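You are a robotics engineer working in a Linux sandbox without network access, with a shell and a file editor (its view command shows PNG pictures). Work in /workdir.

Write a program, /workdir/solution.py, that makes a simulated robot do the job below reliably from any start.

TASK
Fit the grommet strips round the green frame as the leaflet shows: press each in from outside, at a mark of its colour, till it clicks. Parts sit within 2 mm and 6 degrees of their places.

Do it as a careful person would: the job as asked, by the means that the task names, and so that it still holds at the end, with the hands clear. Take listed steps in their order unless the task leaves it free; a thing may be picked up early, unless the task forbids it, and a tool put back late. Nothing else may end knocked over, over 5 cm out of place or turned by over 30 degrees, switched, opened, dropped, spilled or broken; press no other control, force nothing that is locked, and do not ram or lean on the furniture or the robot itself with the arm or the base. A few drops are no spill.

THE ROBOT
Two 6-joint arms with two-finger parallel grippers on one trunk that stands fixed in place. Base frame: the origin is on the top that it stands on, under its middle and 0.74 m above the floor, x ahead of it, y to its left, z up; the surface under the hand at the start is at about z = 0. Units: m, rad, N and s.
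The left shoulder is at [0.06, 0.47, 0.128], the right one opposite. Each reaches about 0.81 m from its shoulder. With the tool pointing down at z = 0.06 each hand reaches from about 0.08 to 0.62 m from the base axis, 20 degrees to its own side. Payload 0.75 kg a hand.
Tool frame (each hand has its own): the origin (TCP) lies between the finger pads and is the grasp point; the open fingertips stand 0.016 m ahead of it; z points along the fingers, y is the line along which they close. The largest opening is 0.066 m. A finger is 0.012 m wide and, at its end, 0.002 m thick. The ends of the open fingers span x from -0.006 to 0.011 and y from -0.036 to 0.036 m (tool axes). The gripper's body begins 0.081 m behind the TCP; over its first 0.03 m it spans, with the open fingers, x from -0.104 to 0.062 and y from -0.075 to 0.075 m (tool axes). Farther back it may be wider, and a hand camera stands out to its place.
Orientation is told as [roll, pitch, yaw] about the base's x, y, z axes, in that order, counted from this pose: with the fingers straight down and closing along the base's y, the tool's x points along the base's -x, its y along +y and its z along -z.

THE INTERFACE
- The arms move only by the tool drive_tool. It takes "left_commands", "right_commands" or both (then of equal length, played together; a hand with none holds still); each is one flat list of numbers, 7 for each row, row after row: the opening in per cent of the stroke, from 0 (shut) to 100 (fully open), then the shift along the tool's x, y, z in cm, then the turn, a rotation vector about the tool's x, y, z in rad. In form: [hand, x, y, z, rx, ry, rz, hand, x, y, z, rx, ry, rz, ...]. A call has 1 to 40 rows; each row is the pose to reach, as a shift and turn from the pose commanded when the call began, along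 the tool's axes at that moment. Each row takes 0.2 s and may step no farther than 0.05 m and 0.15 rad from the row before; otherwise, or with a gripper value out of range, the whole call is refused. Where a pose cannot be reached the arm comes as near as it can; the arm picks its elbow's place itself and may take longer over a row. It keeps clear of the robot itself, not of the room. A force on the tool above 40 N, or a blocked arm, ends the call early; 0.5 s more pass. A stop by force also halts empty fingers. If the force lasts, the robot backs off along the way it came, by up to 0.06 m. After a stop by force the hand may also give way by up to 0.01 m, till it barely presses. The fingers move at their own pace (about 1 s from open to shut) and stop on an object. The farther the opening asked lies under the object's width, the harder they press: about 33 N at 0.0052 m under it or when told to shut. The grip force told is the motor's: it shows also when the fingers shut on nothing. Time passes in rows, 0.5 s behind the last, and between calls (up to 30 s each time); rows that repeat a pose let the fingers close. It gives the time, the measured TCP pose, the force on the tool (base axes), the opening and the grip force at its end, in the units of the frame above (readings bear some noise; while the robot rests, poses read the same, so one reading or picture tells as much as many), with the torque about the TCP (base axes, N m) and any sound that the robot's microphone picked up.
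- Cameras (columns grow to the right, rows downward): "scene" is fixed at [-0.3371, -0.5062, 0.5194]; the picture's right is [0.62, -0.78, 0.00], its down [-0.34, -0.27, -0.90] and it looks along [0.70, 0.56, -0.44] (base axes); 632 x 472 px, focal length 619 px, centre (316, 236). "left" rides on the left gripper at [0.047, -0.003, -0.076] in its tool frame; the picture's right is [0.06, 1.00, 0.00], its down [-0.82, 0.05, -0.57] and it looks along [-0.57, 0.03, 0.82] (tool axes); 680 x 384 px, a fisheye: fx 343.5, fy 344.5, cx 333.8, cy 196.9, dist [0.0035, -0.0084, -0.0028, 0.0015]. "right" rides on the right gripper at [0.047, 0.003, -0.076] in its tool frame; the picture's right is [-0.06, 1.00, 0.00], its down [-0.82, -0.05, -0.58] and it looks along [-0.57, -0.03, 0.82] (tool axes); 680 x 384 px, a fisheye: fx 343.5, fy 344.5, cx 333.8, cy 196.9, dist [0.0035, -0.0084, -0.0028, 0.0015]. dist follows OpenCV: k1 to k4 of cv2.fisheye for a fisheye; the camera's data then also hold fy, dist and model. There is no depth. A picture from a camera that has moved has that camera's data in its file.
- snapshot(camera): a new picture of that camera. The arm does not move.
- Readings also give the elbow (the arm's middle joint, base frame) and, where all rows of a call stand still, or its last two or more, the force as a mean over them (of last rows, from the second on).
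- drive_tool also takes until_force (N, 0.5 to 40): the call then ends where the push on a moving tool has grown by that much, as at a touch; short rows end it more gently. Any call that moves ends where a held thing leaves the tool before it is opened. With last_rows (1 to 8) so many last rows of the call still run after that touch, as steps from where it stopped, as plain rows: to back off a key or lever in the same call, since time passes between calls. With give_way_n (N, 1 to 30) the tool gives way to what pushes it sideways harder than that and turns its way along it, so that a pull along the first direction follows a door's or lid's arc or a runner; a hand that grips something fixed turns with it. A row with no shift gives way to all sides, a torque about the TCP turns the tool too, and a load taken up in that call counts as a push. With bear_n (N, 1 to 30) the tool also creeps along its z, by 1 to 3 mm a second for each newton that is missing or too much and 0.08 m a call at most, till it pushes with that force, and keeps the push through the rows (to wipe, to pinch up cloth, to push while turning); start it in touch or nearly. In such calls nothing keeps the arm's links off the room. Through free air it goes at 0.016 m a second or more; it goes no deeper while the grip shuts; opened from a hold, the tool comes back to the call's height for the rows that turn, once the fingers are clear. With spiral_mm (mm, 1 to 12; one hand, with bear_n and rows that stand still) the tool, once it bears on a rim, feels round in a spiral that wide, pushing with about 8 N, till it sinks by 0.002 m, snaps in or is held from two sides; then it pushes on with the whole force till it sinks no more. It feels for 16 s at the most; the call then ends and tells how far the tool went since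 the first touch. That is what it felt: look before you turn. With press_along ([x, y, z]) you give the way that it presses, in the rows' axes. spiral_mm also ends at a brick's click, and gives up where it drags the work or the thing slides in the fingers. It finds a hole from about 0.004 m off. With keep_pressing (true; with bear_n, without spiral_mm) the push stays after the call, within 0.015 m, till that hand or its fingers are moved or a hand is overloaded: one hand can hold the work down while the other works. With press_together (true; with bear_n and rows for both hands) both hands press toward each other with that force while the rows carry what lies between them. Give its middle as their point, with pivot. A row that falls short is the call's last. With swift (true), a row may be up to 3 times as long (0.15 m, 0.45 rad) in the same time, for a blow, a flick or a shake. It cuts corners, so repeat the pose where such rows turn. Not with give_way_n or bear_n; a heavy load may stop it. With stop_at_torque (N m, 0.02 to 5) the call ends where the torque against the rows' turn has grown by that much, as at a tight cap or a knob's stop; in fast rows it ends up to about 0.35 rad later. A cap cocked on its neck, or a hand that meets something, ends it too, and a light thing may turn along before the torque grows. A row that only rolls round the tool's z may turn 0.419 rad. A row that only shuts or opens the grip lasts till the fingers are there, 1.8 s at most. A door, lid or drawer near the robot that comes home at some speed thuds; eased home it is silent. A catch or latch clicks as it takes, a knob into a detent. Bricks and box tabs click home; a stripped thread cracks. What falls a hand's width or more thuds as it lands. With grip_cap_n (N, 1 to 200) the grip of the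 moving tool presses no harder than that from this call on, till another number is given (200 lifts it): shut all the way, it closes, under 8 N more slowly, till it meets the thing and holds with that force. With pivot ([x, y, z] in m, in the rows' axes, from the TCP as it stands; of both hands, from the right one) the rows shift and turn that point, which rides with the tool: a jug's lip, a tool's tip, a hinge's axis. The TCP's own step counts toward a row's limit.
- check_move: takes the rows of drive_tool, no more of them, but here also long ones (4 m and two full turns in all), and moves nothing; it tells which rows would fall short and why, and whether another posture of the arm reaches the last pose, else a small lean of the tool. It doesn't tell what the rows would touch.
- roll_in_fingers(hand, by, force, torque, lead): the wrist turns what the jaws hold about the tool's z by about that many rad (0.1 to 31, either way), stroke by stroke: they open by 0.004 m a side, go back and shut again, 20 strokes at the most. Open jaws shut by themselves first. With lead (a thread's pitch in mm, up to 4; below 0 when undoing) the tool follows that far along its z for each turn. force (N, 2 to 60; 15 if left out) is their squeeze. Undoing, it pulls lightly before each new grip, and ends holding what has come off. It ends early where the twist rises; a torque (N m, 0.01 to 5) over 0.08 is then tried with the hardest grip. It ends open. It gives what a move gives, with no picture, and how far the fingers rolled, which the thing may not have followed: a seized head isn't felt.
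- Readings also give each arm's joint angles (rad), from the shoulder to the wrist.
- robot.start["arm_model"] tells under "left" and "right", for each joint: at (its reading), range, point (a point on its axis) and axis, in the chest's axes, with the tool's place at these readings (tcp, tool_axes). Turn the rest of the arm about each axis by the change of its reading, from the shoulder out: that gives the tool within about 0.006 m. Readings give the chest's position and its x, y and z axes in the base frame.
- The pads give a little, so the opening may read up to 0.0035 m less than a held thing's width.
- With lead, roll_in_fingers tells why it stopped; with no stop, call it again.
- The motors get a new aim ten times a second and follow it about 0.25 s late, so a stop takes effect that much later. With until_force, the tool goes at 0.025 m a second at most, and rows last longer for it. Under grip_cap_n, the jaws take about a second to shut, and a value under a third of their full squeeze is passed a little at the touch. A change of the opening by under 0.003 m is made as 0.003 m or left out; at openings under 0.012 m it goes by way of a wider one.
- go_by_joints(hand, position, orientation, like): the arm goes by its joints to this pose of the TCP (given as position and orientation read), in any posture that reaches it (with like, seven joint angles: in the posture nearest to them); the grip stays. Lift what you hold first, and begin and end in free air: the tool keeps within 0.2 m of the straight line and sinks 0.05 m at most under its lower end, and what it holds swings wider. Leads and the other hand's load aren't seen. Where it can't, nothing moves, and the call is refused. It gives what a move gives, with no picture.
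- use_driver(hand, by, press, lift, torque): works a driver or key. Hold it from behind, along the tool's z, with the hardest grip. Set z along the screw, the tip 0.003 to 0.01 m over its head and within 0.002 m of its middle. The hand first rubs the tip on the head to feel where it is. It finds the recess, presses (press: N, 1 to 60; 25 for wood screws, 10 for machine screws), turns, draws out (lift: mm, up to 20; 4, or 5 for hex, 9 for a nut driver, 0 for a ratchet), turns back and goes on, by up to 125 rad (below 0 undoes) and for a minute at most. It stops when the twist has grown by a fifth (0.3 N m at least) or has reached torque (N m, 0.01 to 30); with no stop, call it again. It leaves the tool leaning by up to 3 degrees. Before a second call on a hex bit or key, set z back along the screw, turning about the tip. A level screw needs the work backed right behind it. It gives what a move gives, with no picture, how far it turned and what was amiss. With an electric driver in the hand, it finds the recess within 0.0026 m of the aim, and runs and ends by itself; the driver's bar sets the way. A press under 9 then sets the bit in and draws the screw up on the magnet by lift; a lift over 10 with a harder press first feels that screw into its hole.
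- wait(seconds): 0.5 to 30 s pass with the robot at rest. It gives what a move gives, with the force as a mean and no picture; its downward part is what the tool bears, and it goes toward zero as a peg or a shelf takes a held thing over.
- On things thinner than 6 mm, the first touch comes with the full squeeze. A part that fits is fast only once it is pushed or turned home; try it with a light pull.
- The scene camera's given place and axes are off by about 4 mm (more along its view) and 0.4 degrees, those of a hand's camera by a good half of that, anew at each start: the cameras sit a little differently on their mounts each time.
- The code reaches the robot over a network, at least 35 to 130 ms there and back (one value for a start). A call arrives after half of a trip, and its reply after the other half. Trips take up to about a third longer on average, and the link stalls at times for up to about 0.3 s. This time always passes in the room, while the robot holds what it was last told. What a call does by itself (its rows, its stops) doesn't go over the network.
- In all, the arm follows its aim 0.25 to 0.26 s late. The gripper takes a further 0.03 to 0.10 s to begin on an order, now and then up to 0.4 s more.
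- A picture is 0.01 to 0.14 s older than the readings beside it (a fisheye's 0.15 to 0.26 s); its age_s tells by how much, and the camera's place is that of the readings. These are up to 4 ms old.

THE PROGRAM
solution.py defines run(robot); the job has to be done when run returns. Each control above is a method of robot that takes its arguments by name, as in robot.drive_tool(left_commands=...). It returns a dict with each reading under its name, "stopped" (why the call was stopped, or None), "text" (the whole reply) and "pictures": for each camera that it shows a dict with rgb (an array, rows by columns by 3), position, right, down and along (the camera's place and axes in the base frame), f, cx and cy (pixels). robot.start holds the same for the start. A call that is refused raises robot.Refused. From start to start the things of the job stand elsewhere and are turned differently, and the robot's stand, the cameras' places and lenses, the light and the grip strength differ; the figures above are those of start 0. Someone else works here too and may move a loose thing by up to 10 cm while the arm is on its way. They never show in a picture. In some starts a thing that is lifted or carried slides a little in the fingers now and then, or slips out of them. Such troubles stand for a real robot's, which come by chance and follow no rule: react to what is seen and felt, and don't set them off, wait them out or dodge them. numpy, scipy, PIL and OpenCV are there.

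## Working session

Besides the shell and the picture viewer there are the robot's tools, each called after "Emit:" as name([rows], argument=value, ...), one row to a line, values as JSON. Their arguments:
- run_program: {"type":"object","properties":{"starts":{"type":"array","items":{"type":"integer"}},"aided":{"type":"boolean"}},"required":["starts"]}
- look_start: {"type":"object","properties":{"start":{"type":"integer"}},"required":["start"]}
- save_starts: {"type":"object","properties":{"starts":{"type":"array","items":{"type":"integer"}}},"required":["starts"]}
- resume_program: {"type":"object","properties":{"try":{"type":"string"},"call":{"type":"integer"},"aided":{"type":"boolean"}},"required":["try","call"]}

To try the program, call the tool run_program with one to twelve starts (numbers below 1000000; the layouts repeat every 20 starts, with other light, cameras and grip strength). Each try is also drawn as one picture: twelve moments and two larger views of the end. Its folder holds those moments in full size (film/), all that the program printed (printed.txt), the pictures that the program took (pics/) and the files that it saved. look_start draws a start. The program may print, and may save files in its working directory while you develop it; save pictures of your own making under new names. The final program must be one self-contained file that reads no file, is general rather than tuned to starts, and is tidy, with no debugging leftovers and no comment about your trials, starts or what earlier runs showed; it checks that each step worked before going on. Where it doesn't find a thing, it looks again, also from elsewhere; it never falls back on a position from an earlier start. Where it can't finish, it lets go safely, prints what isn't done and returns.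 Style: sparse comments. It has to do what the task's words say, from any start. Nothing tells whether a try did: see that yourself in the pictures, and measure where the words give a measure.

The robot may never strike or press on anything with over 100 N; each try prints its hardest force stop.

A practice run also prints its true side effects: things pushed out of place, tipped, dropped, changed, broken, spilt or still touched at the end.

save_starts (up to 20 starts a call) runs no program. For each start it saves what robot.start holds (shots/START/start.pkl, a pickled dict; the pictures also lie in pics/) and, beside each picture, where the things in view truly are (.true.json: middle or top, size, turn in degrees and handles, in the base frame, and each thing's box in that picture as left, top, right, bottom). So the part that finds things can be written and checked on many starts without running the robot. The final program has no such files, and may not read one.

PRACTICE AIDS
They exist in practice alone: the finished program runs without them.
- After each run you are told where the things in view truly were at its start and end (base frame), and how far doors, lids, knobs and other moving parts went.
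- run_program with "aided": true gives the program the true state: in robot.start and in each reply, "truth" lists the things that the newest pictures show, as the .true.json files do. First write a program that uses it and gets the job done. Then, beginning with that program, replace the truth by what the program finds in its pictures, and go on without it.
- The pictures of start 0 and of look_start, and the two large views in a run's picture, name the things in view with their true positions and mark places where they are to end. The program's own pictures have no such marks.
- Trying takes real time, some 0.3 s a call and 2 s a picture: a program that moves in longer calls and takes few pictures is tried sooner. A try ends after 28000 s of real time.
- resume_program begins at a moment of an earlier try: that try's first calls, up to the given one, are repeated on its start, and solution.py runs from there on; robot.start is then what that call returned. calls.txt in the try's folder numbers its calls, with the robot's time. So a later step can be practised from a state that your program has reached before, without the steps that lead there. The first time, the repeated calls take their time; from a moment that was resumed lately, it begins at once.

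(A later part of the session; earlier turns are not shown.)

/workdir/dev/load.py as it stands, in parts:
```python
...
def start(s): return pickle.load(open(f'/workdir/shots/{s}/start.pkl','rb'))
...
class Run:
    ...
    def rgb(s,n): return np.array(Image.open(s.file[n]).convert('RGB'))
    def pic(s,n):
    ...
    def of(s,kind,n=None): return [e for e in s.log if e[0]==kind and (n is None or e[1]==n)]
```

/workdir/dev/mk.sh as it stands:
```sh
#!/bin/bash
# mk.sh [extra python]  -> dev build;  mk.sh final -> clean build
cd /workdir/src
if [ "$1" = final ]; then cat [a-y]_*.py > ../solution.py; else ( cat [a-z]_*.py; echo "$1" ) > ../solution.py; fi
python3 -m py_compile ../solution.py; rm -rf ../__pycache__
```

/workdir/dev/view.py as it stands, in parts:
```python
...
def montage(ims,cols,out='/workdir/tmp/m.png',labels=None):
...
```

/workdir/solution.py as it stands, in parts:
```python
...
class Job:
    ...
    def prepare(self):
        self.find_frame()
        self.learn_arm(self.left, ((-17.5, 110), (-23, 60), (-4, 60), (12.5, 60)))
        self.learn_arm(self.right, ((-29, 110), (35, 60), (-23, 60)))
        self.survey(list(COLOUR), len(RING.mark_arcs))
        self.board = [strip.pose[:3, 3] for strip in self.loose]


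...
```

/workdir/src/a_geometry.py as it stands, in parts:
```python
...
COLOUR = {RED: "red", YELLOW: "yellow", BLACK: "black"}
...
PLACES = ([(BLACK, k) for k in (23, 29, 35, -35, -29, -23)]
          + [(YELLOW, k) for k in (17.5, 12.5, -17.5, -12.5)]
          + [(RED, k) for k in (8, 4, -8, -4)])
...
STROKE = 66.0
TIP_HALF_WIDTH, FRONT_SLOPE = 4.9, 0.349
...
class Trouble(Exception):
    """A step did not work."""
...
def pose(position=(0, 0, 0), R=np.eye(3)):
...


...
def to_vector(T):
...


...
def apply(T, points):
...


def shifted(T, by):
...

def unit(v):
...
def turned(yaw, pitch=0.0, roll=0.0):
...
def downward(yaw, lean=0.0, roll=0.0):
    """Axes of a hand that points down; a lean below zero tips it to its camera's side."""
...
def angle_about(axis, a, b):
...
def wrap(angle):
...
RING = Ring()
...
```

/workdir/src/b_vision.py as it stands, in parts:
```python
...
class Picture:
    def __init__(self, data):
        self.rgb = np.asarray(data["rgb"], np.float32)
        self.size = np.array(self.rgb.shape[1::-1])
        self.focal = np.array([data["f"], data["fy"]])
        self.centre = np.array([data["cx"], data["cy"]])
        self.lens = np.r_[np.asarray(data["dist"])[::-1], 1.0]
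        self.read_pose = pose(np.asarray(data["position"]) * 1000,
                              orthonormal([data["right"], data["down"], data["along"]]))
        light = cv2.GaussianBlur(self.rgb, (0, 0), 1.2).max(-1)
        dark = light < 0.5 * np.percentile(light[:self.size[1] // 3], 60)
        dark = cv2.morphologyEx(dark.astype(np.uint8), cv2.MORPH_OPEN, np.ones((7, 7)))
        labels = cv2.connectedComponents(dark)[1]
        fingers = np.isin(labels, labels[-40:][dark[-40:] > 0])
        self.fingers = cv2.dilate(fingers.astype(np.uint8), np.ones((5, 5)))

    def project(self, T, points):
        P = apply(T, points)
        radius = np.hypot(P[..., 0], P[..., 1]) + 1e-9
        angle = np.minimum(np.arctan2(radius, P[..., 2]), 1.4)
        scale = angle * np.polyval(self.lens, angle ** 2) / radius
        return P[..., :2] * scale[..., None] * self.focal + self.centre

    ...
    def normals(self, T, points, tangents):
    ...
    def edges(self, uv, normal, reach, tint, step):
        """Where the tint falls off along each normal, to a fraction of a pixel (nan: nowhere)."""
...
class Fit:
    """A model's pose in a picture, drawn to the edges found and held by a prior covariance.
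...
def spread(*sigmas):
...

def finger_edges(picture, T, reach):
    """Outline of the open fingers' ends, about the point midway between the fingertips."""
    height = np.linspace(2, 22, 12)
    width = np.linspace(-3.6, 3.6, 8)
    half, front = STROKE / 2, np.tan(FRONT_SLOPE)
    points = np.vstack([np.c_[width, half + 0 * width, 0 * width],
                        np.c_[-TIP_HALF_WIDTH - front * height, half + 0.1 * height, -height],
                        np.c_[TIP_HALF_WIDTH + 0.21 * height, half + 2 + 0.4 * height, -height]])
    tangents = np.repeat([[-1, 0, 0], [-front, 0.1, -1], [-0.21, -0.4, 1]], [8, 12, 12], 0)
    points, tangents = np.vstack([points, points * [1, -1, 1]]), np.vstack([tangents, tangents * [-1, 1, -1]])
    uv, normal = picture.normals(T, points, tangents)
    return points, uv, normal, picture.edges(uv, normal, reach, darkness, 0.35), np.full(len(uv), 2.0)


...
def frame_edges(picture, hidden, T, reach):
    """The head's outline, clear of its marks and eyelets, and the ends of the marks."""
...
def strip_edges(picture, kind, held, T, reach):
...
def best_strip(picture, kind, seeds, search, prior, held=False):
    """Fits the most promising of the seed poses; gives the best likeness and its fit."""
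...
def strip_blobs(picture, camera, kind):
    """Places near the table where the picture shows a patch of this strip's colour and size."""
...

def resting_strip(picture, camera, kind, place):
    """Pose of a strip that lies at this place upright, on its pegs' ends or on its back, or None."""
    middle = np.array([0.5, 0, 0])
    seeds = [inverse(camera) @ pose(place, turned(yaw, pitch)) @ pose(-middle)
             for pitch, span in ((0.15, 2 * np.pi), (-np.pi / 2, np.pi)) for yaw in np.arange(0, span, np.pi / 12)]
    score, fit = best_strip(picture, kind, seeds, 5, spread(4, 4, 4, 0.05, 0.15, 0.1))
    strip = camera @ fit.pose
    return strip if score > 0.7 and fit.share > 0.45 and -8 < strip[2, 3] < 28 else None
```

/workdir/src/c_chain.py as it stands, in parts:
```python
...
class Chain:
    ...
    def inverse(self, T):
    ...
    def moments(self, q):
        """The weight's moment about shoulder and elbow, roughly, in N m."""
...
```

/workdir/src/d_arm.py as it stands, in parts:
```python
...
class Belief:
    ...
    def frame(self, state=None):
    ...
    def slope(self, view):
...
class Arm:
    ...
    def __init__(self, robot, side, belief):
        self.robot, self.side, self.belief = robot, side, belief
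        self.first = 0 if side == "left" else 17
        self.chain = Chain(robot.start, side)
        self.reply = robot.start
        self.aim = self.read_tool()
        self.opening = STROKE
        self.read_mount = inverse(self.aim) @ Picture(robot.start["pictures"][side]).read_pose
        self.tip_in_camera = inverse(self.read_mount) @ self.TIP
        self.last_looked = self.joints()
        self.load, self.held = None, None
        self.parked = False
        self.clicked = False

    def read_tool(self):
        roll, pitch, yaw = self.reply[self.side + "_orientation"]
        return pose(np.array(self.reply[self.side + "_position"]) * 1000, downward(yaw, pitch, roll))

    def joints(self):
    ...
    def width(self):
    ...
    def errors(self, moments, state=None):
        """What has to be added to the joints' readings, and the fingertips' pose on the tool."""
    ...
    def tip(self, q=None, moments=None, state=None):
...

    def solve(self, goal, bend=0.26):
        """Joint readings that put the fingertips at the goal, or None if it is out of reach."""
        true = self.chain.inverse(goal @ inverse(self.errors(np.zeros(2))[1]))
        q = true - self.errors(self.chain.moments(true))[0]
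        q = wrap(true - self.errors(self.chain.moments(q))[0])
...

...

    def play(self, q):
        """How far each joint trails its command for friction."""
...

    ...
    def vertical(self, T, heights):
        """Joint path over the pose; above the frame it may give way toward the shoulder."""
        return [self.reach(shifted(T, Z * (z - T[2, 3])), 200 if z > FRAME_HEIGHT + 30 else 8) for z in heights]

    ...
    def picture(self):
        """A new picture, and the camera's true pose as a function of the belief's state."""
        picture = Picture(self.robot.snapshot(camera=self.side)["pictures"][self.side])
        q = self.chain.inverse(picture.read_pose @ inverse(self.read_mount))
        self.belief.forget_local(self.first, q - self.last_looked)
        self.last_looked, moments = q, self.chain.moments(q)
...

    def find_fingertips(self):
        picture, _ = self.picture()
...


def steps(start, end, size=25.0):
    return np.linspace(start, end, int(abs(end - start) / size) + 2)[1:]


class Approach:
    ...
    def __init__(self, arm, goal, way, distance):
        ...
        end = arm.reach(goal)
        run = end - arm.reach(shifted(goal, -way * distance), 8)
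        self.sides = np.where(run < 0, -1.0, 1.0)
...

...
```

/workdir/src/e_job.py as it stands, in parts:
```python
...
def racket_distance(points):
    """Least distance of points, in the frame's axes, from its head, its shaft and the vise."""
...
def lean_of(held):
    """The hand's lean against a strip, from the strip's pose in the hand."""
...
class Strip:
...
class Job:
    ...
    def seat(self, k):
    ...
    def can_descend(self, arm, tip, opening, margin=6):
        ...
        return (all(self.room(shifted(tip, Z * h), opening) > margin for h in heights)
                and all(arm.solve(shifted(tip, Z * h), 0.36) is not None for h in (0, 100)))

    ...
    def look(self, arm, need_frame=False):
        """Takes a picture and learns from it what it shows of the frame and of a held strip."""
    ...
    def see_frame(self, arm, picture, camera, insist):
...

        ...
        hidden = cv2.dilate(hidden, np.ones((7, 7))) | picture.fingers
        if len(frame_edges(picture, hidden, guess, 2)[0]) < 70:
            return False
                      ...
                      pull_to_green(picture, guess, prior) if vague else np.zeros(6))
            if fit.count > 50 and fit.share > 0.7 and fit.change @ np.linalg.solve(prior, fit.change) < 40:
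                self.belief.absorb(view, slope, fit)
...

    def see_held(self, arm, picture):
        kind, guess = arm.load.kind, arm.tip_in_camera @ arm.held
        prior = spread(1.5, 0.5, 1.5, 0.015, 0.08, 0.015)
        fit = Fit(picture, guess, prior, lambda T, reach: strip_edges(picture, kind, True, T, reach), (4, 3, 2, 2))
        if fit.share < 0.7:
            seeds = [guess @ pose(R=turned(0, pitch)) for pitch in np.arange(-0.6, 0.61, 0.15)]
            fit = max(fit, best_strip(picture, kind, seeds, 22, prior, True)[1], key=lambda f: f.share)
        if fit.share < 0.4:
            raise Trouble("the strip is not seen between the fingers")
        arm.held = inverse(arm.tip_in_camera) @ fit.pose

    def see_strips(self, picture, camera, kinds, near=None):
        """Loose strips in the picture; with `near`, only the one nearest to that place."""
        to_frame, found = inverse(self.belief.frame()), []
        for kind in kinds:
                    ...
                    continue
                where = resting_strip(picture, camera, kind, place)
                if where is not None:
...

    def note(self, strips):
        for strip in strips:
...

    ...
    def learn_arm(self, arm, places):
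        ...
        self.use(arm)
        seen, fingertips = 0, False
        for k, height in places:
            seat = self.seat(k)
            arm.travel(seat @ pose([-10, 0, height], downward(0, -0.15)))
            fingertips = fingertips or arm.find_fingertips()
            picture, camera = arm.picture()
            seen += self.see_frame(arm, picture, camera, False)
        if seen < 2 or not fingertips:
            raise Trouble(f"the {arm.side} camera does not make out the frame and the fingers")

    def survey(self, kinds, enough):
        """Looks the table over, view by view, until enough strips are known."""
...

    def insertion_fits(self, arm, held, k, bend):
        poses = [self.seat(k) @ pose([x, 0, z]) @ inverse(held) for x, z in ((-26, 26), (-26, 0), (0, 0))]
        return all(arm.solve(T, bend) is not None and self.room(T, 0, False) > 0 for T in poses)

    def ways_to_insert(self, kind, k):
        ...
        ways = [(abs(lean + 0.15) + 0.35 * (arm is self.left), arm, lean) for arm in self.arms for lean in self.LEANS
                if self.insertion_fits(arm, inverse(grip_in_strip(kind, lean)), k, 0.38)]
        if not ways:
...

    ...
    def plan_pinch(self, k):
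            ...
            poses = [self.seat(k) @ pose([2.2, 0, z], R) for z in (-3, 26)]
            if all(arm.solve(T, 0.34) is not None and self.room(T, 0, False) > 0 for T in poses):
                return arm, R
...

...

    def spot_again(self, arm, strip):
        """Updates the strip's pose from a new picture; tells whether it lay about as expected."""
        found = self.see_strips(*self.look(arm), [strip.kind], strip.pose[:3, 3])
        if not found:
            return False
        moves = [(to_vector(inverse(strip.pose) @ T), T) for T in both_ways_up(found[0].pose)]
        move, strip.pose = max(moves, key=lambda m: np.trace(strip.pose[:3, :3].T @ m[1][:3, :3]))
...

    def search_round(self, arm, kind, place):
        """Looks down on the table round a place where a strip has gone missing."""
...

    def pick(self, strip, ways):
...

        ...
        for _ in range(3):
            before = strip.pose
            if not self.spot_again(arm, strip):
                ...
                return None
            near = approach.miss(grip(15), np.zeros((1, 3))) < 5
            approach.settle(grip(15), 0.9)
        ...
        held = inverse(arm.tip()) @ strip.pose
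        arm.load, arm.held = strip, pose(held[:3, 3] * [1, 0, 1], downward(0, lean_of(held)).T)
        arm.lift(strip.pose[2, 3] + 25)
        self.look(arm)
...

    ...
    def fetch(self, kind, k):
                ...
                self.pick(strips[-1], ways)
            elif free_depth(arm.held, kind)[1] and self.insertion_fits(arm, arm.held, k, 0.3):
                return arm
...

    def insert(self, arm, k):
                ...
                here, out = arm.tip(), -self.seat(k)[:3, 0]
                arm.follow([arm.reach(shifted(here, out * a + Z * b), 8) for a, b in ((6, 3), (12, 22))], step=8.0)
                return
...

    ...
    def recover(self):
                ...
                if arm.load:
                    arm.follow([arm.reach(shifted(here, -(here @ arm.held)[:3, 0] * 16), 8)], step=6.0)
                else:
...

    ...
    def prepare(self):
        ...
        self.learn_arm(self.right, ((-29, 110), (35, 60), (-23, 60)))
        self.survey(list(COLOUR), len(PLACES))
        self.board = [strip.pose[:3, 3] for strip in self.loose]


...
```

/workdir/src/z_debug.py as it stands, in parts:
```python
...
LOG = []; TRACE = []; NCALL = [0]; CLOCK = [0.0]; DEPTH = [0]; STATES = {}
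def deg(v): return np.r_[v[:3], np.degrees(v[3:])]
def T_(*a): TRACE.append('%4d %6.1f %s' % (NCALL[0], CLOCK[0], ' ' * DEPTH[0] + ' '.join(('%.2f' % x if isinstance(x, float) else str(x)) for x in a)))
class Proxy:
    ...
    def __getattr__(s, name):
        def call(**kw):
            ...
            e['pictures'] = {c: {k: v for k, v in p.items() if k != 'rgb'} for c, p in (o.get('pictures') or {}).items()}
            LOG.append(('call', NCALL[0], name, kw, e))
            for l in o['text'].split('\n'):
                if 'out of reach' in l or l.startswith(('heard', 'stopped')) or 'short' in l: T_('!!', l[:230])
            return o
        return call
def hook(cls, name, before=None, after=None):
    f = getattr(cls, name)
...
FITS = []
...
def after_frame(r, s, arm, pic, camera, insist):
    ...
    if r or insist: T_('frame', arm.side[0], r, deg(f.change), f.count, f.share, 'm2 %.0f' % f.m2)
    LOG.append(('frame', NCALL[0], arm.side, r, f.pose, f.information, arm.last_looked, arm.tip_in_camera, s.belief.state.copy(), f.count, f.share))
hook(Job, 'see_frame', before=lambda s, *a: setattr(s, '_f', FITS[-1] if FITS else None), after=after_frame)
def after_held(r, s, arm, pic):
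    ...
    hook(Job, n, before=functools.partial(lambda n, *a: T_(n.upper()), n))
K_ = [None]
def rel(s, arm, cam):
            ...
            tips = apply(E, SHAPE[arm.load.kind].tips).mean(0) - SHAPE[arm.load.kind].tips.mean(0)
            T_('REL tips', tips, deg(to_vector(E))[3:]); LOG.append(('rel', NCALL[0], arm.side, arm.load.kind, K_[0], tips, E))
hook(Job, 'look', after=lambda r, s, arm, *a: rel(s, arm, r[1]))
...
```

```bash
cd /workdir; sed -n 770,845p runs/026_start0/trace.txt | cut -c1-200 | grep -v "ways\|RECOVER"
```

```text
 598 1302.4   grip r 40.66 -> 40.40
 599 1303.8  PICK
 599 1303.8   plan_grip y[185 -50   5] 30/-0 ('left', -0.05)
 602 1317.9   come [ 0.5   0.42 -3.8 ] trim [0 0 0 0 0 0]
 603 1317.9   strips 1 y[186 -51   6] 31/2
 604 1321.8   come [ 0.51  0.77 -0.15] trim [-3 -9  2 10  0  0]
 605 1325.4   come [-0.41 -0.57  0.32] trim [-1 -5 -4  9  4 -1]
 606 1327.4    advance [-0.64 -0.32  0.6 ] F [ 0.5 -1.6  4.2]
 607 1329.6   grip l 0.00 -> 25.40
 609 1331.0    held [-4.28 -0.19 -4.64] lean -0.04 d [ 0.37  0.14  1.29  0.35 -0.89 -0.33] 45 0.75
 609 1331.0  INSERT left 17.50
 612 1343.0    held [-4.35 -0.04 -4.91] lean -0.01 d [-0.07 -0.12  0.4  -0.16 -1.63  0.2 ] 51 0.85
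 612 1343.0    TROUBLE look the frame is not seen where it was
 613 1344.7   grip l 0.00 -> 25.40
 614 1346.5  INSERT left 17.50
 616 1348.9    held [-3.88 -0.14 -5.78] lean -0.09 d [-0.    0.05  0.53  0.2   4.73 -0.42] 47 0.78
 616 1348.9    TROUBLE look the frame is not seen where it was
 617 1350.6   grip l 0.00 -> 25.40
 618 1352.1  INSERT left 17.50
 620 1354.4    held [-3.91 -0.01 -5.87] lean 0.02 d [-0.63 -0.07  0.48 -0.28 -6.21  0.36] 55 0.92
 620 1354.4    TROUBLE look the frame is not seen where it was
 621 1356.1   grip l 0.00 -> 25.40
 622 1357.7  INSERT left 17.50
 624 1360.0    held [-3.31 -0.07 -6.65] lean -0.11 d [ 0.23  0.05  0.3  -0.07  7.39 -0.19] 40 0.71
 624 1360.0    TROUBLE look the frame is not seen where it was
 625 1361.8   grip l 0.00 -> 25.40
 626 1363.2  PUT_DOWN
 626 1363.2   relay [185. -50.   0.] 30.00
 629 1375.1    held [-4.44 -0.05 -4.4 ] lean -0.03 d [ 0.75  0.   -1.89 -0.08 -4.81  0.15] 55 0.92
 630 1378.0   come [ 0.22  0.9  -4.31] trim [0 0 0 0 0 0]
 631 1379.8    advance [ 0.81 -0.16  4.69] F [-0.7  0.8 14.1]
 632 1381.8   grip l 40.66 -> 38.80
 633 1383.2  PICK
 633 1383.2   plan_grip y[185 -50   5] 30/-0 ('left', -0.05)
 635 1390.3   come [ 0.77  1.61 -4.8 ] trim [0 0 0 0 0 0]
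 636 1390.3   strips 0
 636 1390.3   SEARCH_ROUND
 638 1396.3    strips 2 y[189 -48   5] 29/9 y[ 344 -317   11] 0/10
 638 1396.3  PICK
 638 1396.3   plan_grip y[ 344 -317   11] 0/10 ('right', -0.12)
 641 1406.8   come [ 1.3  -0.67  0.44] trim [0 0 0 0 0 0]
 642 1406.8   strips 1 y[ 336 -312   14] 3/8
 643 1409.3   come [ 0.21 -1.03 -0.51] trim [ 3 -3  6  0 -5  5]
 644 1411.7   come [-0.24  0.21 -0.21] trim [ 6 -2  2  1  0  5]
 645 1411.7   strips 1 y[ 336 -311   12] 3/6
 646 1414.0    advance [-0.17  0.6   1.06] F [ 1.3 -0.2  3.7]
 647 1416.0   grip r 0.00 -> 25.40
 649 1417.4    held [-4.97  0.04 -3.18] lean -0.03 d [-0.38 -0.04  0.6   0.09 -5.21  0.02] 46 0.77
 649 1417.4  PUT_DOWN
 649 1417.4   relay [155.  55.   0.] 90.00
 651 1424.4    held [-4.94 -0.04 -3.17] lean -0.02 d [-0.04  0.03  0.01  0.26 -0.22 -0.4 ] 53 0.88
 652 1427.6   come [ 3.28 -3.72 -7.76] trim [0 0 0 0 0 0]
 653 1431.4   come [ 0.53 -0.68 -1.07] trim [  3 -13  -2  11  -4   4]
 654 1433.2    advance [0.49 0.47 3.34] F [ 1.1  2.6 11. ]
 655 1435.9   grip r 40.66 -> 40.40
 656 1437.2  PICK
 656 1437.2   plan_grip y[155  55   5] 90/-0 ('left', -0.05)
 659 1452.6   come [ 0.71  0.72 -0.37] trim [0 0 0 0 0 0]
 660 1452.6   strips 1 y[155  50   6] 90/2
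 661 1455.2   come [-0.19 -0.62  0.24] trim [-4  1 -3 13  1 -2]
 662 1455.2   strips 1 y[155  50   6] 90/1
 663 1457.3    advance [ 0.16  0.79 -0.92] F [-1.8  5.   3.1]
 664 1459.1   grip l 0.00 -> 25.40
 664 1459.1   TROUBLE pick the left arm cannot reach its goal
 665 1460.7   grip l 0.00 -> 25.40
 665 1460.7   TROUBLE recover the left arm cannot reach its goal
```

```bash
cd /workdir/dev; cat > t30.py <<'EOF'
from load import *
r=Run('026')
ims=[]
for n in (609,612,620,649):
    p=r.pic(n); im=r.rgb(n).copy(); im[(p.fingers>0)&(cv2.erode(p.fingers,np.ones((3,3)))==0)]=(255,0,255); ims.append(im)
montage(ims,2)
EOF
python3 t30.py
```

```text
(no output)
```

View /workdir/tmp/m.png

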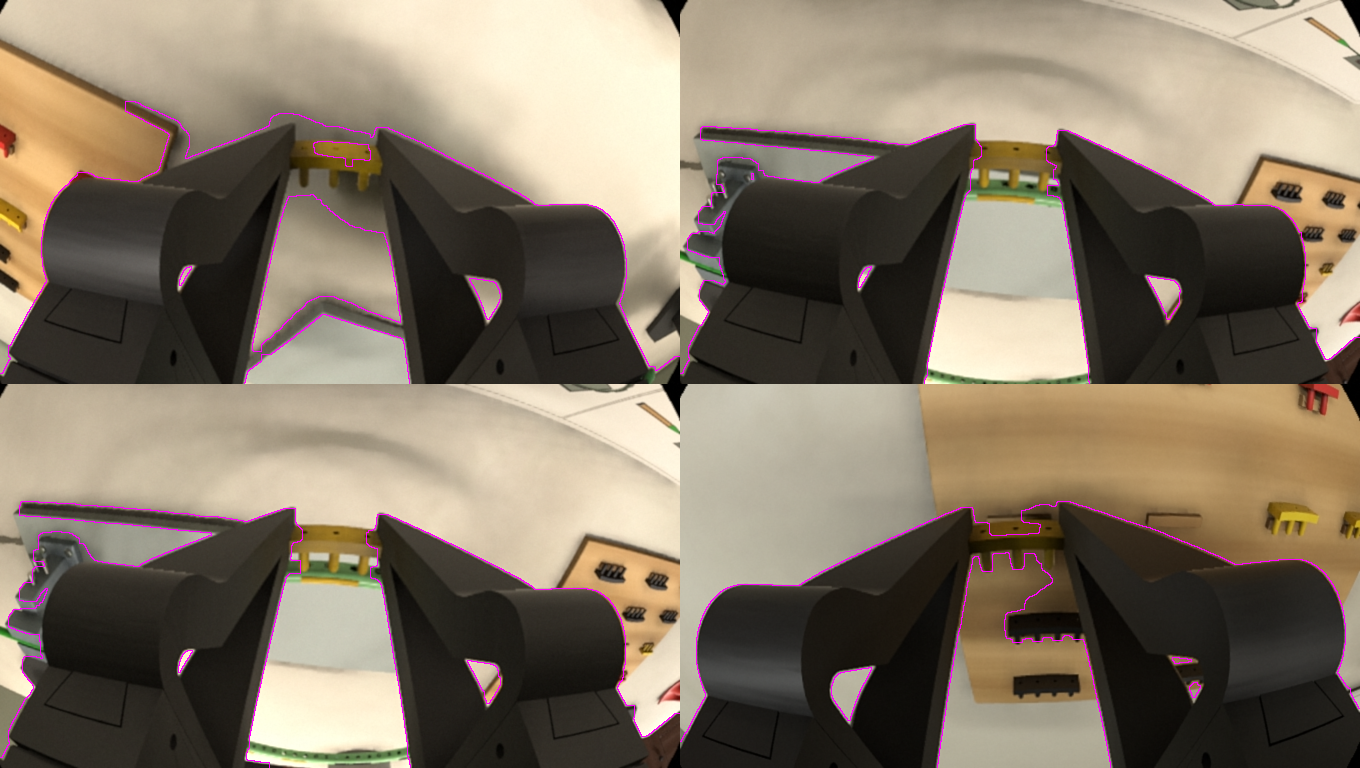

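```bash
cd /workdir; python3 - <<'EOF'
import json,glob,pickle
f=sorted(glob.glob('shots/0/pics/*right*.true.json'))[0]
d=json.load(open(f)); 
print(json.dumps(d)[:1500])
for run in sorted(glob.glob('runs/02[0-5]*')):
    try:
        L=pickle.load(open(run+'/log.pkl','rb'))
    except Exception as e: print(run,e); continue
    print(run,len(L))
EOF
ls dev; grep -n "truth" dev/*.py | cut -c1-200 | grep -v old_solution | head
```

```text
{"time_s": 0.0, "things": [{"name": "frame jig", "centre": [0.34, 0.309, 0.049], "size": [0.668, 0.217, 0.097], "yaw": -90.0, "tilt": 0, "foot_top_z": [0.0, 0.097], "box": [554, -99, 717, 146]}, {"name": "short grommet strip", "centre": [0.278, -0.312, 0.013], "size": [0.017, 0.01, 0.014], "yaw": -87.0, "tilt": 90, "foot_top_z": [0.008, 0.018], "box": [311, -105, 334, -88]}, {"name": "short grommet strip", "centre": [0.275, -0.25, 0.013], "size": [0.017, 0.01, 0.014], "yaw": -87.0, "tilt": 90, "foot_top_z": [0.008, 0.018], "box": [386, -108, 413, -89]}, {"name": "medium grommet strip", "centre": [0.336, -0.309, 0.013], "size": [0.027, 0.01, 0.014], "yaw": -87.0, "tilt": 90, "foot_top_z": [0.008, 0.018], "box": [311, -42, 346, -24]}, {"name": "medium grommet strip", "centre": [0.333, -0.247, 0.013], "size": [0.027, 0.01, 0.014], "yaw": -87.0, "tilt": 90, "foot_top_z": [0.008, 0.018], "box": [385, -46, 422, -25]}, {"name": "long grommet strip", "centre": [0.393, -0.295, 0.013], "size": [0.036, 0.01, 0.014], "yaw": -87.0, "tilt": 90, "foot_top_z": [0.008, 0.018], "box": [327, 21, 369, 40]}, {"name": "long grommet strip", "centre": [0.388, -0.213, 0.013], "size": [0.036, 0.01, 0.014], "yaw": -87.0, "tilt": 90, "foot_top_z": [0.008, 0.018], "box": [418, 17, 464, 40]}, {"name": "long grommet strip", "centre": [0.384, -0.131, 0.013], "size": [0.036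, 0.01, 0.014], "yaw": -87.0, "tilt": 90, "foot_top_z": [0.008, 0.018], "box": [500, 20, 541, 45]}, {"name": "long grommet strip", "centr
runs/020_start0 10
runs/021_start0 10
runs/022_start0 24
runs/023_start0 154
runs/024_start0 21
runs/025_start0 18
ba.py
ba2.py
build.sh
geo.py
kin.py
lib0.py
lib1.py
lib2.py
load.py
mk.sh
old_solution.py
pinch_t.py
pre012.py
sba.py
state.py
t1.py
t10.py
t11.py
t12.py
t13.py
t14.py
t2.py
t20.py
t21.py
t22.py
t23.py
t3.py
t30.py
t4.py
t5.py
t6.py
t7.py
t8.py
t9.py
view.py
dev/lib0.py:27:        LOG.append(('shot',s.side,name,o['pictures'][cam or s.side],{k:v for k,v in s.last.items() if k not in('pictures',)},o.get('truth')))
dev/lib1.py:50:        LOG.append(('shot',s.side,name,o['pictures'][cam or s.side],{k:v for k,v in s.last.items() if k not in('pictures',)},o.get('truth')))
dev/lib2.py:52:        LOG.append(('shot',s.side,name,p,{k:v for k,v in s.last.items() if k not in('pictures',)},o.get('truth')))
dev/lib2.py:53:        s.truth=o.get('truth'); return p
```

```bash
cd /workdir/dev; cat > t31.py <<'EOF'
from load import *
r=Run('026')
tips={e[2]:e[7] for e in r.of('frame')}
def outline(p,T,width):
    h=np.linspace(0,80,9); out=[]
    for side in (1,-1):
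        pts=np.vstack([np.c_[-TIP_HALF_WIDTH-np.tan(FRONT_SLOPE)*h,width/2+.1*h,-h][::-1],np.c_[TIP_HALF_WIDTH+.21*h,width/2+2+.4*h,-h][:5], [[13.5,width/2+45,-38]]])
        out.append(p.project(T,pts*[1,side,1]))
    return out
ims=[]
for n in (22,29,612,649):
    p=r.pic(n); e=r.call[n]; side=e[3]['camera']; w=r.call[n-1][4][side+'_gripper_width']*1000; im=(255*(r.rgb(n)/255)**.6).astype(np.uint8)
    for o in outline(p,tips[side],w): cv2.polylines(im,[np.round(o).astype(np.int32)],False,(255,0,255),1)
    ims.append(im); print(w, list(e[4].keys())[:30] if n==22 else '')
montage(ims,2)
EOF
python3 t31.py
```

```text
66.0 ['stopped', 'text', 'taken', 'pictures']
50.0 
25.4 
25.4 
```

View /workdir/tmp/m.png

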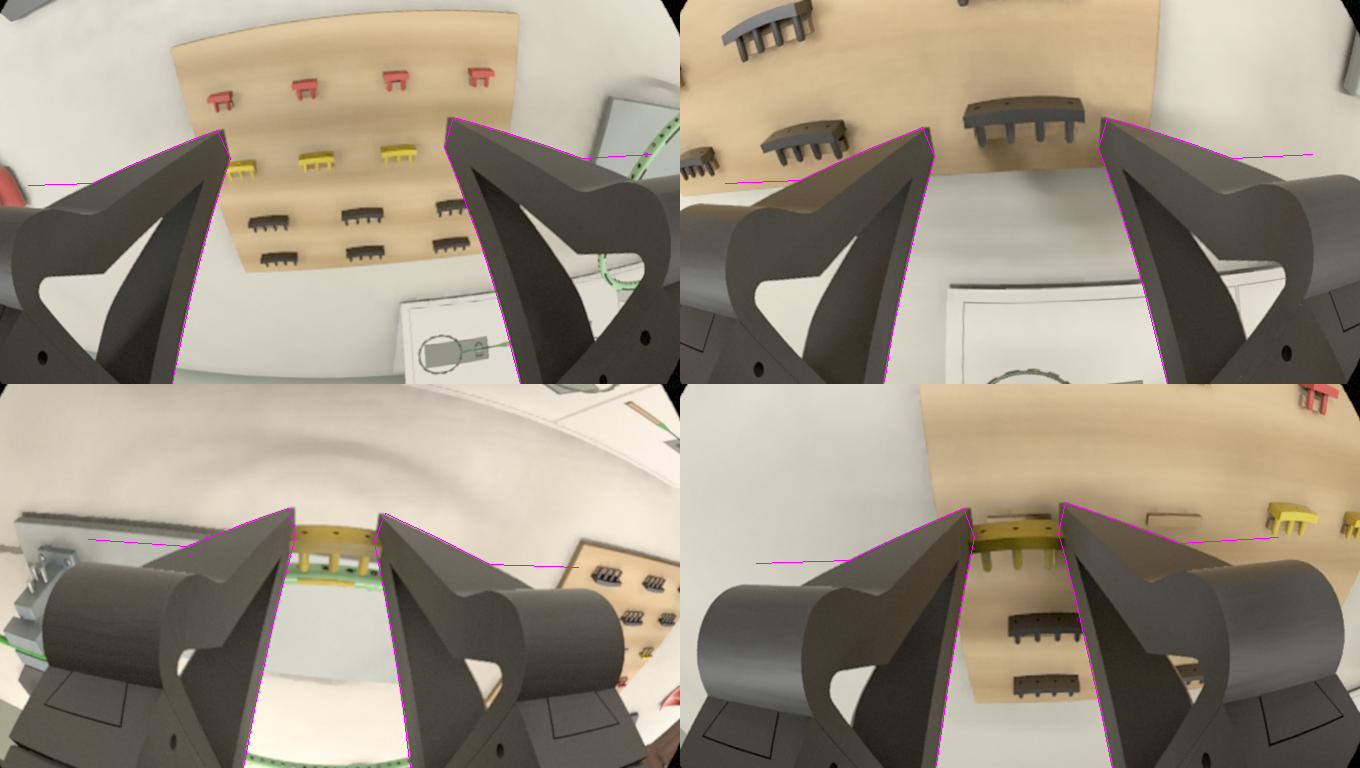

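```bash
cd /workdir; python3 - <<'EOF'
import re
def sub(f,a,b,n=1):
    s=open(f).read(); assert s.count(a)>=1,(f,a); s=s.replace(a,b) if n==0 else s.replace(a,b,n); open(f,'w').write(s)
open('dev/ed.py','w').write('''def sub(f,a,b):
    f='/workdir/src/'+f; s=open(f).read(); assert s.count(a)==1,(f,s.count(a),a); open(f,'w').write(s.replace(a,b))
def between(f,a,b,new):
    f='/workdir/src/'+f; s=open(f).read(); assert s.count(a)==1,(f,s.count(a),a); i=s.index(a); j=s.index(b,i+1) if b else len(s); open(f,'w').write(s[:i]+new+s[j:])
''')
EOF
cd dev; python3 - <<'EOF'
from ed import *
between('b_vision.py','        light = cv2.GaussianBlur(self.rgb','    def project','''        self.fingers = np.zeros(self.rgb.shape[:2], np.uint8)

    def mask_fingers(self, T, opening):
        front, back = finger_outline(opening, np.linspace(90, 0, 10), np.linspace(0, 40, 5))
        for side, border in ((1, self.size[0]), (-1, 0)):
            uv = self.project(T, np.vstack([front, back]) * [1, side, 1])
            outline = np.vstack([uv, [border, uv[-1, 1]], [border, self.size[1]]])
            cv2.fillPoly(self.fingers, [np.round(outline).astype(np.int32)], 1)
        self.fingers = cv2.dilate(self.fingers, np.ones((5, 5)))

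''')
between('b_vision.py','def finger_edges','    uv, normal = picture.normals(T, points, tangents)\n    return points, uv, normal, picture.edges(uv, normal, reach, darkness','''def finger_outline(opening, front, back):
    """Points at these heights on a finger's two edges, about the point midway between the fingertips."""
    return (np.c_[-TIP_HALF_WIDTH - np.tan(FRONT_SLOPE) * front, opening / 2 + 0.1 * front, -front],
            np.c_[TIP_HALF_WIDTH + 0.21 * back, opening / 2 + 2 + 0.4 * back, -back])


def finger_edges(picture, T, reach):
    height = np.linspace(2, 22, 12)
    end = np.outer(np.linspace(-3.6, 3.6, 8), X) + Y * STROKE / 2
    points = np.vstack([end, *finger_outline(STROKE, height, height)])
    tangents = np.repeat([[-1, 0, 0], [-np.tan(FRONT_SLOPE), 0.1, -1], [-0.21, -0.4, 1]], [8, 12, 12], 0)
    points, tangents = np.vstack([points, points * [1, -1, 1]]), np.vstack([tangents, tangents * [-1, 1, -1]])
''')
between('b_vision.py','def resting_strip',None,'''def resting_strip(picture, camera, kind, seeds, search):
    """Pose of a strip that lies on the table about as one of the seeds does, or None."""
    seeds = [inverse(camera) @ seed for seed in seeds]
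    score, fit = best_strip(picture, kind, seeds, search, spread(4, 4, 4, 0.05, 0.15, 0.1))
    strip = camera @ fit.pose
    return strip if score > 0.7 and fit.share > 0.45 and -8 < strip[2, 3] < 28 else None


def resting_poses(place):
    """Upright or on its pegs' ends, and on its back."""
    return [pose(place, turned(yaw, pitch)) for pitch, span in ((0.1, 2 * np.pi), (-np.pi / 2, np.pi))
            for yaw in np.arange(0, span, np.pi / 12)]


''')
between('d_arm.py','    def solve(self','    def play','''    def readings_for(self, goal):
        true = self.chain.inverse(goal @ inverse(self.errors(np.zeros(2))[1]))
        q = true - self.errors(self.chain.moments(true))[0]
        return wrap(true - self.errors(self.chain.moments(q))[0]), true[2]

    def solve(self, goal, spare=0.0):
        """Joint readings that put the fingertips at the goal, or None if no angle is left to spare."""
        q, elbow = self.readings_for(goal)
        room = min((q - self.chain.limits[:, 0]).min(), (self.chain.limits[:, 1] - q).min(),
                   min(q[2], elbow + 0.08) - self.chain.straight - 0.23, 1.6 - abs(q[3]), q[4] - 0.15)
        return q if room > spare + 0.03 else None

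    def reach(self, goal):
        q = self.solve(goal)
        if q is None:
            raise Trouble(f"the {self.side} arm cannot reach its goal")
        return q

    def near(self, goal, leeway=8):
        """For a point on the way, which may move toward the shoulder."""
        inward = unit((self.chain.shoulder - goal[:3, 3]) * [1, 1, 0])
        for distance in np.arange(0, leeway + 1, 4):
            q = self.solve(shifted(goal, inward * distance))
            if q is not None:
                return q
        q = np.clip(self.readings_for(goal)[0], *(self.chain.limits + [0.03, -0.03]).T)
        q[2] = max(q[2], self.chain.straight + 0.2)
        return q

''')
sub('d_arm.py','return [self.reach(shifted(T, Z * (z - T[2, 3])), 200','return [self.near(shifted(T, Z * (z - T[2, 3])), 200')
sub('d_arm.py','arm.reach(shifted(goal, -way * distance), 8)','arm.near(shifted(goal, -way * distance))')
between('d_arm.py','        self.read_mount = inverse','    def read_tool','''        picture = Picture(robot.start["pictures"][side])
        self.read_mount = inverse(self.aim) @ picture.read_pose
        self.tip_in_camera = inverse(self.read_mount) @ self.TIP
        self.knows_fingertips = False
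        self.find_fingertips(picture)
        self.last_looked = self.joints()
        self.load, self.gripped, self.held = None, None, None
        self.parked = False
        self.clicked = False

''')
sub('d_arm.py','''        q = self.chain.inverse(picture.read_pose @ inverse(self.read_mount))
''','''        if not self.knows_fingertips and self.opening == STROKE:
            self.find_fingertips(picture)
        picture.mask_fingers(self.tip_in_camera, self.width())
        q = self.chain.inverse(picture.read_pose @ inverse(self.read_mount))
''')
between('d_arm.py','    def find_fingertips(self):','def steps','''    def find_fingertips(self, picture):
        fit = Fit(picture, self.tip_in_camera, spread(3, 3, 3, 0.005, 0.005, 0.005),
                  lambda T, reach: finger_edges(picture, T, reach), (22, 12, 6, 3, 2))
        if fit.share > 0.8:
            self.tip_in_camera, self.knows_fingertips = fit.pose, True


''')
sub('e_job.py','arm.solve(shifted(tip, Z * h), 0.36)','arm.solve(shifted(tip, Z * h), 0.1)')
sub('e_job.py','if len(frame_edges(picture, hidden, guess, 2)[0]) < 70:','if len(frame_edges(picture, hidden, guess, 2)[0]) < (12 if insist else 70):')
sub('e_job.py','if fit.count > 50 and fit.share > 0.7','if fit.count > (50 if vague else 10) and fit.share > 0.7')
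between('e_job.py','    def see_held','    def see_strips','''    def see_held(self, arm, picture):
        kind, guess = arm.load.kind, arm.tip_in_camera @ arm.gripped
        fit = Fit(picture, guess, spread(1.0, 0.5, 1.0, 0.015, 0.04, 0.015),
                  lambda T, reach: strip_edges(picture, kind, True, T, reach), (4, 3, 2, 2))
        if fit.share < 0.7:
            seeds = [guess @ pose(R=turned(0, pitch)) for pitch in np.arange(-0.6, 0.61, 0.15)]
            slid = best_strip(picture, kind, seeds, 22, spread(1.5, 0.5, 1.5, 0.015, 0.08, 0.015), True)[1]
            if slid.share > fit.share + 0.15:
                fit, arm.gripped = slid, inverse(arm.tip_in_camera) @ slid.pose
        if fit.share < 0.4:
            raise Trouble("the strip is not seen between the fingers")
        arm.held = inverse(arm.tip_in_camera) @ fit.pose

''')
sub('e_job.py','where = resting_strip(picture, camera, kind, place)','where = resting_strip(picture, camera, kind, resting_poses(place), 5)')
sub('e_job.py','''        seen, fingertips = 0, False
''','''        seen = 0
''')
sub('e_job.py','''            fingertips = fingertips or arm.find_fingertips()
''','')
sub('e_job.py','if seen < 2 or not fingertips:','if seen < 2 or not arm.knows_fingertips:')
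sub('e_job.py','def insertion_fits(self, arm, held, k, bend)','def insertion_fits(self, arm, held, k, spare)')
sub('e_job.py','arm.solve(T, bend)','arm.solve(T, spare)')
sub('e_job.py','lean)), k, 0.38)]','lean)), k, 0.12)]')
sub('e_job.py','arm.held, k, 0.3)','arm.held, k, 0.04)')
sub('e_job.py','arm.solve(T, 0.34)','arm.solve(T, 0.08)')
between('e_job.py','    def spot_again','    def search_round','''    def spot_again(self, arm, strip):
        """The strip's pose from a new picture, or None if it does not lie about as expected."""
        seeds = [strip.pose @ pose(R=turned(yaw, pitch)) for yaw in (-0.15, 0, 0.15) for pitch in (-0.2, 0, 0.2)]
        return resting_strip(*self.look(arm), strip.kind, seeds, 30)

''')
between('e_job.py','            before = strip.pose','            near = approach','''            where = self.spot_again(arm, strip)
            if where is None:
                self.loose.remove(strip)
                self.search_round(arm, strip.kind, strip.pose[:3, 3])
                return None
            strip.pose = where
''')
sub('e_job.py','''        arm.load, arm.held = strip, pose(held[:3, 3] * [1, 0, 1], downward(0, lean_of(held)).T)
''','''        arm.load = strip
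        arm.held = arm.gripped = pose(held[:3, 3] * [1, 0, 1], downward(0, lean_of(held)).T)
''')
sub('e_job.py','arm.reach(shifted(here, out * a + Z * b), 8)','arm.near(shifted(here, out * a + Z * b))')
sub('e_job.py','arm.reach(shifted(here, -(here @ arm.held)[:3, 0] * 16), 8)','arm.near(shifted(here, -(here @ arm.held)[:3, 0] * 16))')
between('e_job.py','    def see_strips','    def note','''    def see_strips(self, picture, camera, kinds):
        to_frame, found = inverse(self.belief.frame()), []
        for kind in kinds:
            for place in strip_blobs(picture, camera, kind):
                sight = camera[:3, 3] + np.outer(np.linspace(0, 1, 60), place - camera[:3, 3])
                if racket_distance(apply(to_frame, sight)) > 3:
                    where = resting_strip(picture, camera, kind, resting_poses(place), 5)
                    found += [] if where is None else [Strip(kind, where)]
        return found

''')
sub('e_job.py','self.survey(list(COLOUR), len(PLACES))','self.survey(list(COLOUR), len(RING.mark_arcs))')
sub('z_debug.py',"LOG.append(('frame', NCALL[0], arm.side, r, f.pose, f.information, arm.last_looked, arm.tip_in_camera, s.belief.state.copy(), f.count, f.share))",
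 "LOG.append(('frame', NCALL[0], arm.side, r, f.pose, f.information, arm.last_looked, arm.tip_in_camera, s.belief.state.copy(), f.count, f.share, s._pre))")
sub('z_debug.py',"hook(Job, 'see_frame', before=lambda s, *a: setattr(s, '_f', FITS[-1] if FITS else None), after=after_frame)",
"""def before_frame(s, arm, pic, camera, insist):
    s._f = FITS[-1] if FITS else None
    view = lambda st: inverse(camera(st)) @ s.belief.frame(st); sl = s.belief.slope(view) if insist else None
    s._pre = (view(s.belief.state), sl if sl is None else sl @ s.belief.covariance @ sl.T, list(s.entered), arm.load and (arm.load.kind, arm.held), arm.width())
hook(Job, 'see_frame', before=before_frame, after=after_frame)
hook(Job, 'spot_again', after=lambda r, s, arm, st: (T_('spot', r is not None and deg(to_vector(inverse(st.pose) @ r)), FITS[-1].share), LOG.append(('spot', NCALL[0], arm.side, st.kind, st.pose, r, arm.tip() @ inverse(arm.tip_in_camera), arm.tip_in_camera))))""")
sub('z_debug.py',"""            T_('REL tips', tips, deg(to_vector(E))[3:]);""","""            T_('REL tips', tips, deg(to_vector(E))[3:], true_rel(arm, K_[0]));""")
sub('z_debug.py',"K_ = [None]","""K_ = [None]; TRUE = {}
def true_rel(arm, k):
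    if 'jig' not in TRUE: return ''
    j = TRUE['jig']; F = pose([*(np.array(j['centre'][:2]) * 1000), 85], turned(np.radians(j['yaw'] + 90))) @ pose([0, -210.5, 0]); S = F @ RING.seat(k)
    c = [(apply(inverse(S), np.array(t['centre']) * 1000), t) for t in TRUE['last'] if 'grommet' in t['name']]
    if not c: return ''
    p, t = min(c, key=lambda c: np.linalg.norm(c[0]))
    return 'TRUE %s yaw %.0f tilt %s' % (np.round(p - [3.0, 0, 0], 1), (t['yaw'] + 90 - np.degrees(angle_about(Z, X, S[:3, 0])) + 90) % 180 - 90, t['tilt'])""")
sub('z_debug.py',"""            LOG.append(('call', NCALL[0], name, kw, e))
""","""            LOG.append(('call', NCALL[0], name, kw, e))
            if o.get('truth'):
                tr = o['truth']; TRUE['last'] = tr['things'] if isinstance(tr, dict) and 'things' in tr else tr if isinstance(tr, list) else [t for v in tr.values() for t in (v['things'] if isinstance(v, dict) else v)]
                for t in TRUE['last']:
                    if t['name'] == 'frame jig': TRUE['jig'] = t
""")
EOF
python3 - <<'EOF'
import pickle
L=pickle.load(open('/workdir/runs/023_start0/log.pkl','rb'))
t=[e[5] for e in L if e[0]=='shot' and e[5]]
print(len(t), str(t[0])[:300] if t else '')
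EOF
./mk.sh "PLACES = [PLACES[i] for i in (0,3,6,10)]"
```

```text
0 
```

```bash
cd /workdir; python3 - <<'EOF'
import pickle,glob
for f in sorted(glob.glob('runs/*/log.pkl')):
    L=pickle.load(open(f,'rb'))
    try: t=[e[5] for e in L if e[0]=='shot' and len(e)>5 and e[5]]
    except Exception: continue
    if t: print(f,len(t), str(t[0])[:400]); break
EOF
```

```text
runs/009_start0/log.pkl 12 [{'name': 'frame jig', 'centre': [0.34, 0.309, 0.049], 'size': [0.668, 0.217, 0.097], 'yaw': -90.0, 'tilt': 0, 'foot_top_z': [0.0, 0.097]}, {'name': 'short grommet strip', 'centre': [0.278, -0.312, 0.013], 'size': [0.017, 0.01, 0.014], 'yaw': -87.0, 'tilt': 90, 'foot_top_z': [0.008, 0.018]}, {'name': 'short grommet strip', 'centre': [0.275, -0.25, 0.013], 'size': [0.017, 0.01, 0.014], 'yaw': -87.0
```

Emit:
run_program(starts=[0], aided=true)

```text
start 0: the program ran to its end; ended at 891 s after 399 calls; force stops 0; side effects: rim strip4 is still touched; picture: runs/027_start0/film.png
truly, at the start (base frame, m): frame jig middle [0.34, 0.309, 0.049], turned -90.0 degrees; short grommet strip middle [0.278, -0.312, 0.013], turned -87.0 degrees; short grommet strip middle [0.275, -0.25, 0.013], turned -87.0 degrees; medium grommet strip middle [0.336, -0.309, 0.013], turned -87.0 degrees; medium grommet strip middle [0.333, -0.247, 0.013], turned -87.0 degrees; long grommet strip middle [0.393, -0.295, 0.013], turned -87.0 degrees; long grommet strip middle [0.388, -0.213, 0.013], turned -87.0 degrees; long grommet strip middle [0.384, -0.131, 0.013], turned -87.0 degrees; long grommet strip middle [0.438, -0.292, 0.013], turned -87.0 degrees; long grommet strip middle [0.433, -0.21, 0.013], turned -87.0 degrees; long grommet strip middle [0.428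, -0.129, 0.013], turned -87.0 degrees; medium grommet strip middle [0.329, -0.185, 0.013], turned -87.0 degrees; medium grommet strip middle [0.326, -0.123, 0.013], turned -87.0 degrees; short grommet strip middle [0.271, -0.188, 0.013], turned -87.0 degrees; short grommet strip middle [0.268, -0.127, 0.013], turned -87.0 degrees; grommet strip board middle [0.34, -0.216, 0.006], turned -87.0 degrees
truly, at the end (base frame, m): frame jig middle [0.34, 0.309, 0.049], turned -90.0 degrees; short grommet strip middle [0.278, -0.312, 0.013], turned -87.0 degrees; short grommet strip middle [0.275, -0.251, 0.013], turned -87.0 degrees; medium grommet strip middle [0.336, -0.309, 0.013], turned -87.0 degrees; medium grommet strip middle [0.333, -0.247, 0.013], turned -87.0 degrees; long grommet strip middle [0.29, 0.318, 0.194], turned -108.0 degrees; long grommet strip middle [0.388, -0.213, 0.013], turned -87.0 degrees; long grommet strip middle [0.5, 0.098, 0.005], turned 84.0 degrees; long grommet strip middle [0.483, 0.057, 0.005], turned 69.0 degrees; long grommet strip middle [0.47, 0.065, 0.011], turned 4.0 degrees; medium grommet strip middle [0.329, -0.185, 0.013], turned -87.0 degrees; medium grommet strip middle [0.326, -0.123, 0.013], turned -87.0 degrees; short grommet strip middle [0.271, -0.189, 0.013], turned -87.0 degrees; short grommet strip middle [0.268, -0.127, 0.013], turned -87.0 degrees; grommet strip board middle [0.34, -0.216, 0.006], turned -87.0 degrees; red towel middle [0.288, -0.698, 0.023], its own corners [[0.374, -0.681, 0.003], [0.332, -0.752, 0.003], [0.347, -0.774, 0.013], [0.166, -0.596, 0.011]], 23% lying open
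black strip at hole 23: the left arm cannot reach its goal
black strip at hole 23: the strip is not in its holes
black strip at hole 23: the strip is not in its holes
black strip at hole 23: the strip is not in its holes
black strip at hole 23: the strip is not in its holes
black strip at hole 23: the frame is not seen where it was
black strip at hole 23: the frame is not seen where it was
Not done: the black strip at hole 23.
black strip at hole -35: the frame is not seen where it was
black strip at hole -35: the frame is not seen where it was
black strip at hole -35: the frame is not seen where it was
black strip at hole -35: the frame is not seen where it was
black strip at hole -35: the frame is not seen where it was
black strip at hole -35: the frame is not seen where it was
black strip at hole -35: the frame is not seen where it was
Not done: the black strip at hole -35.
yellow strip at hole 17.5: the frame is not seen where it was
yellow strip at hole 17.5: the frame is not seen where it was
yellow strip at hole 17.5: the frame is not seen where it was
yellow strip at hole 17.5: the frame is not seen where it was
yellow strip at hole 17.5: the frame is not seen where it was
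yellow strip at hole 17.5: the frame is not seen where it was
yellow strip at hole 17.5: the frame is not seen where it was
Not done: the yellow strip at hole 17.5.
red strip at hole 8: the frame is not seen where it was
red strip at hole 8: the frame is not seen where it was
red strip at hole 8: the frame is not seen where it was
red strip at hole 8: the frame is not seen where it was
red strip at hole 8: the frame is not seen where it was
red strip at hole 8: the frame is not seen where it was
red strip at hole 8: the frame is not seen where it was
Not done: the red strip at hole 8.
calls 399 sim 890.7 real 472 cpu 21 done 0 troubles 28
```

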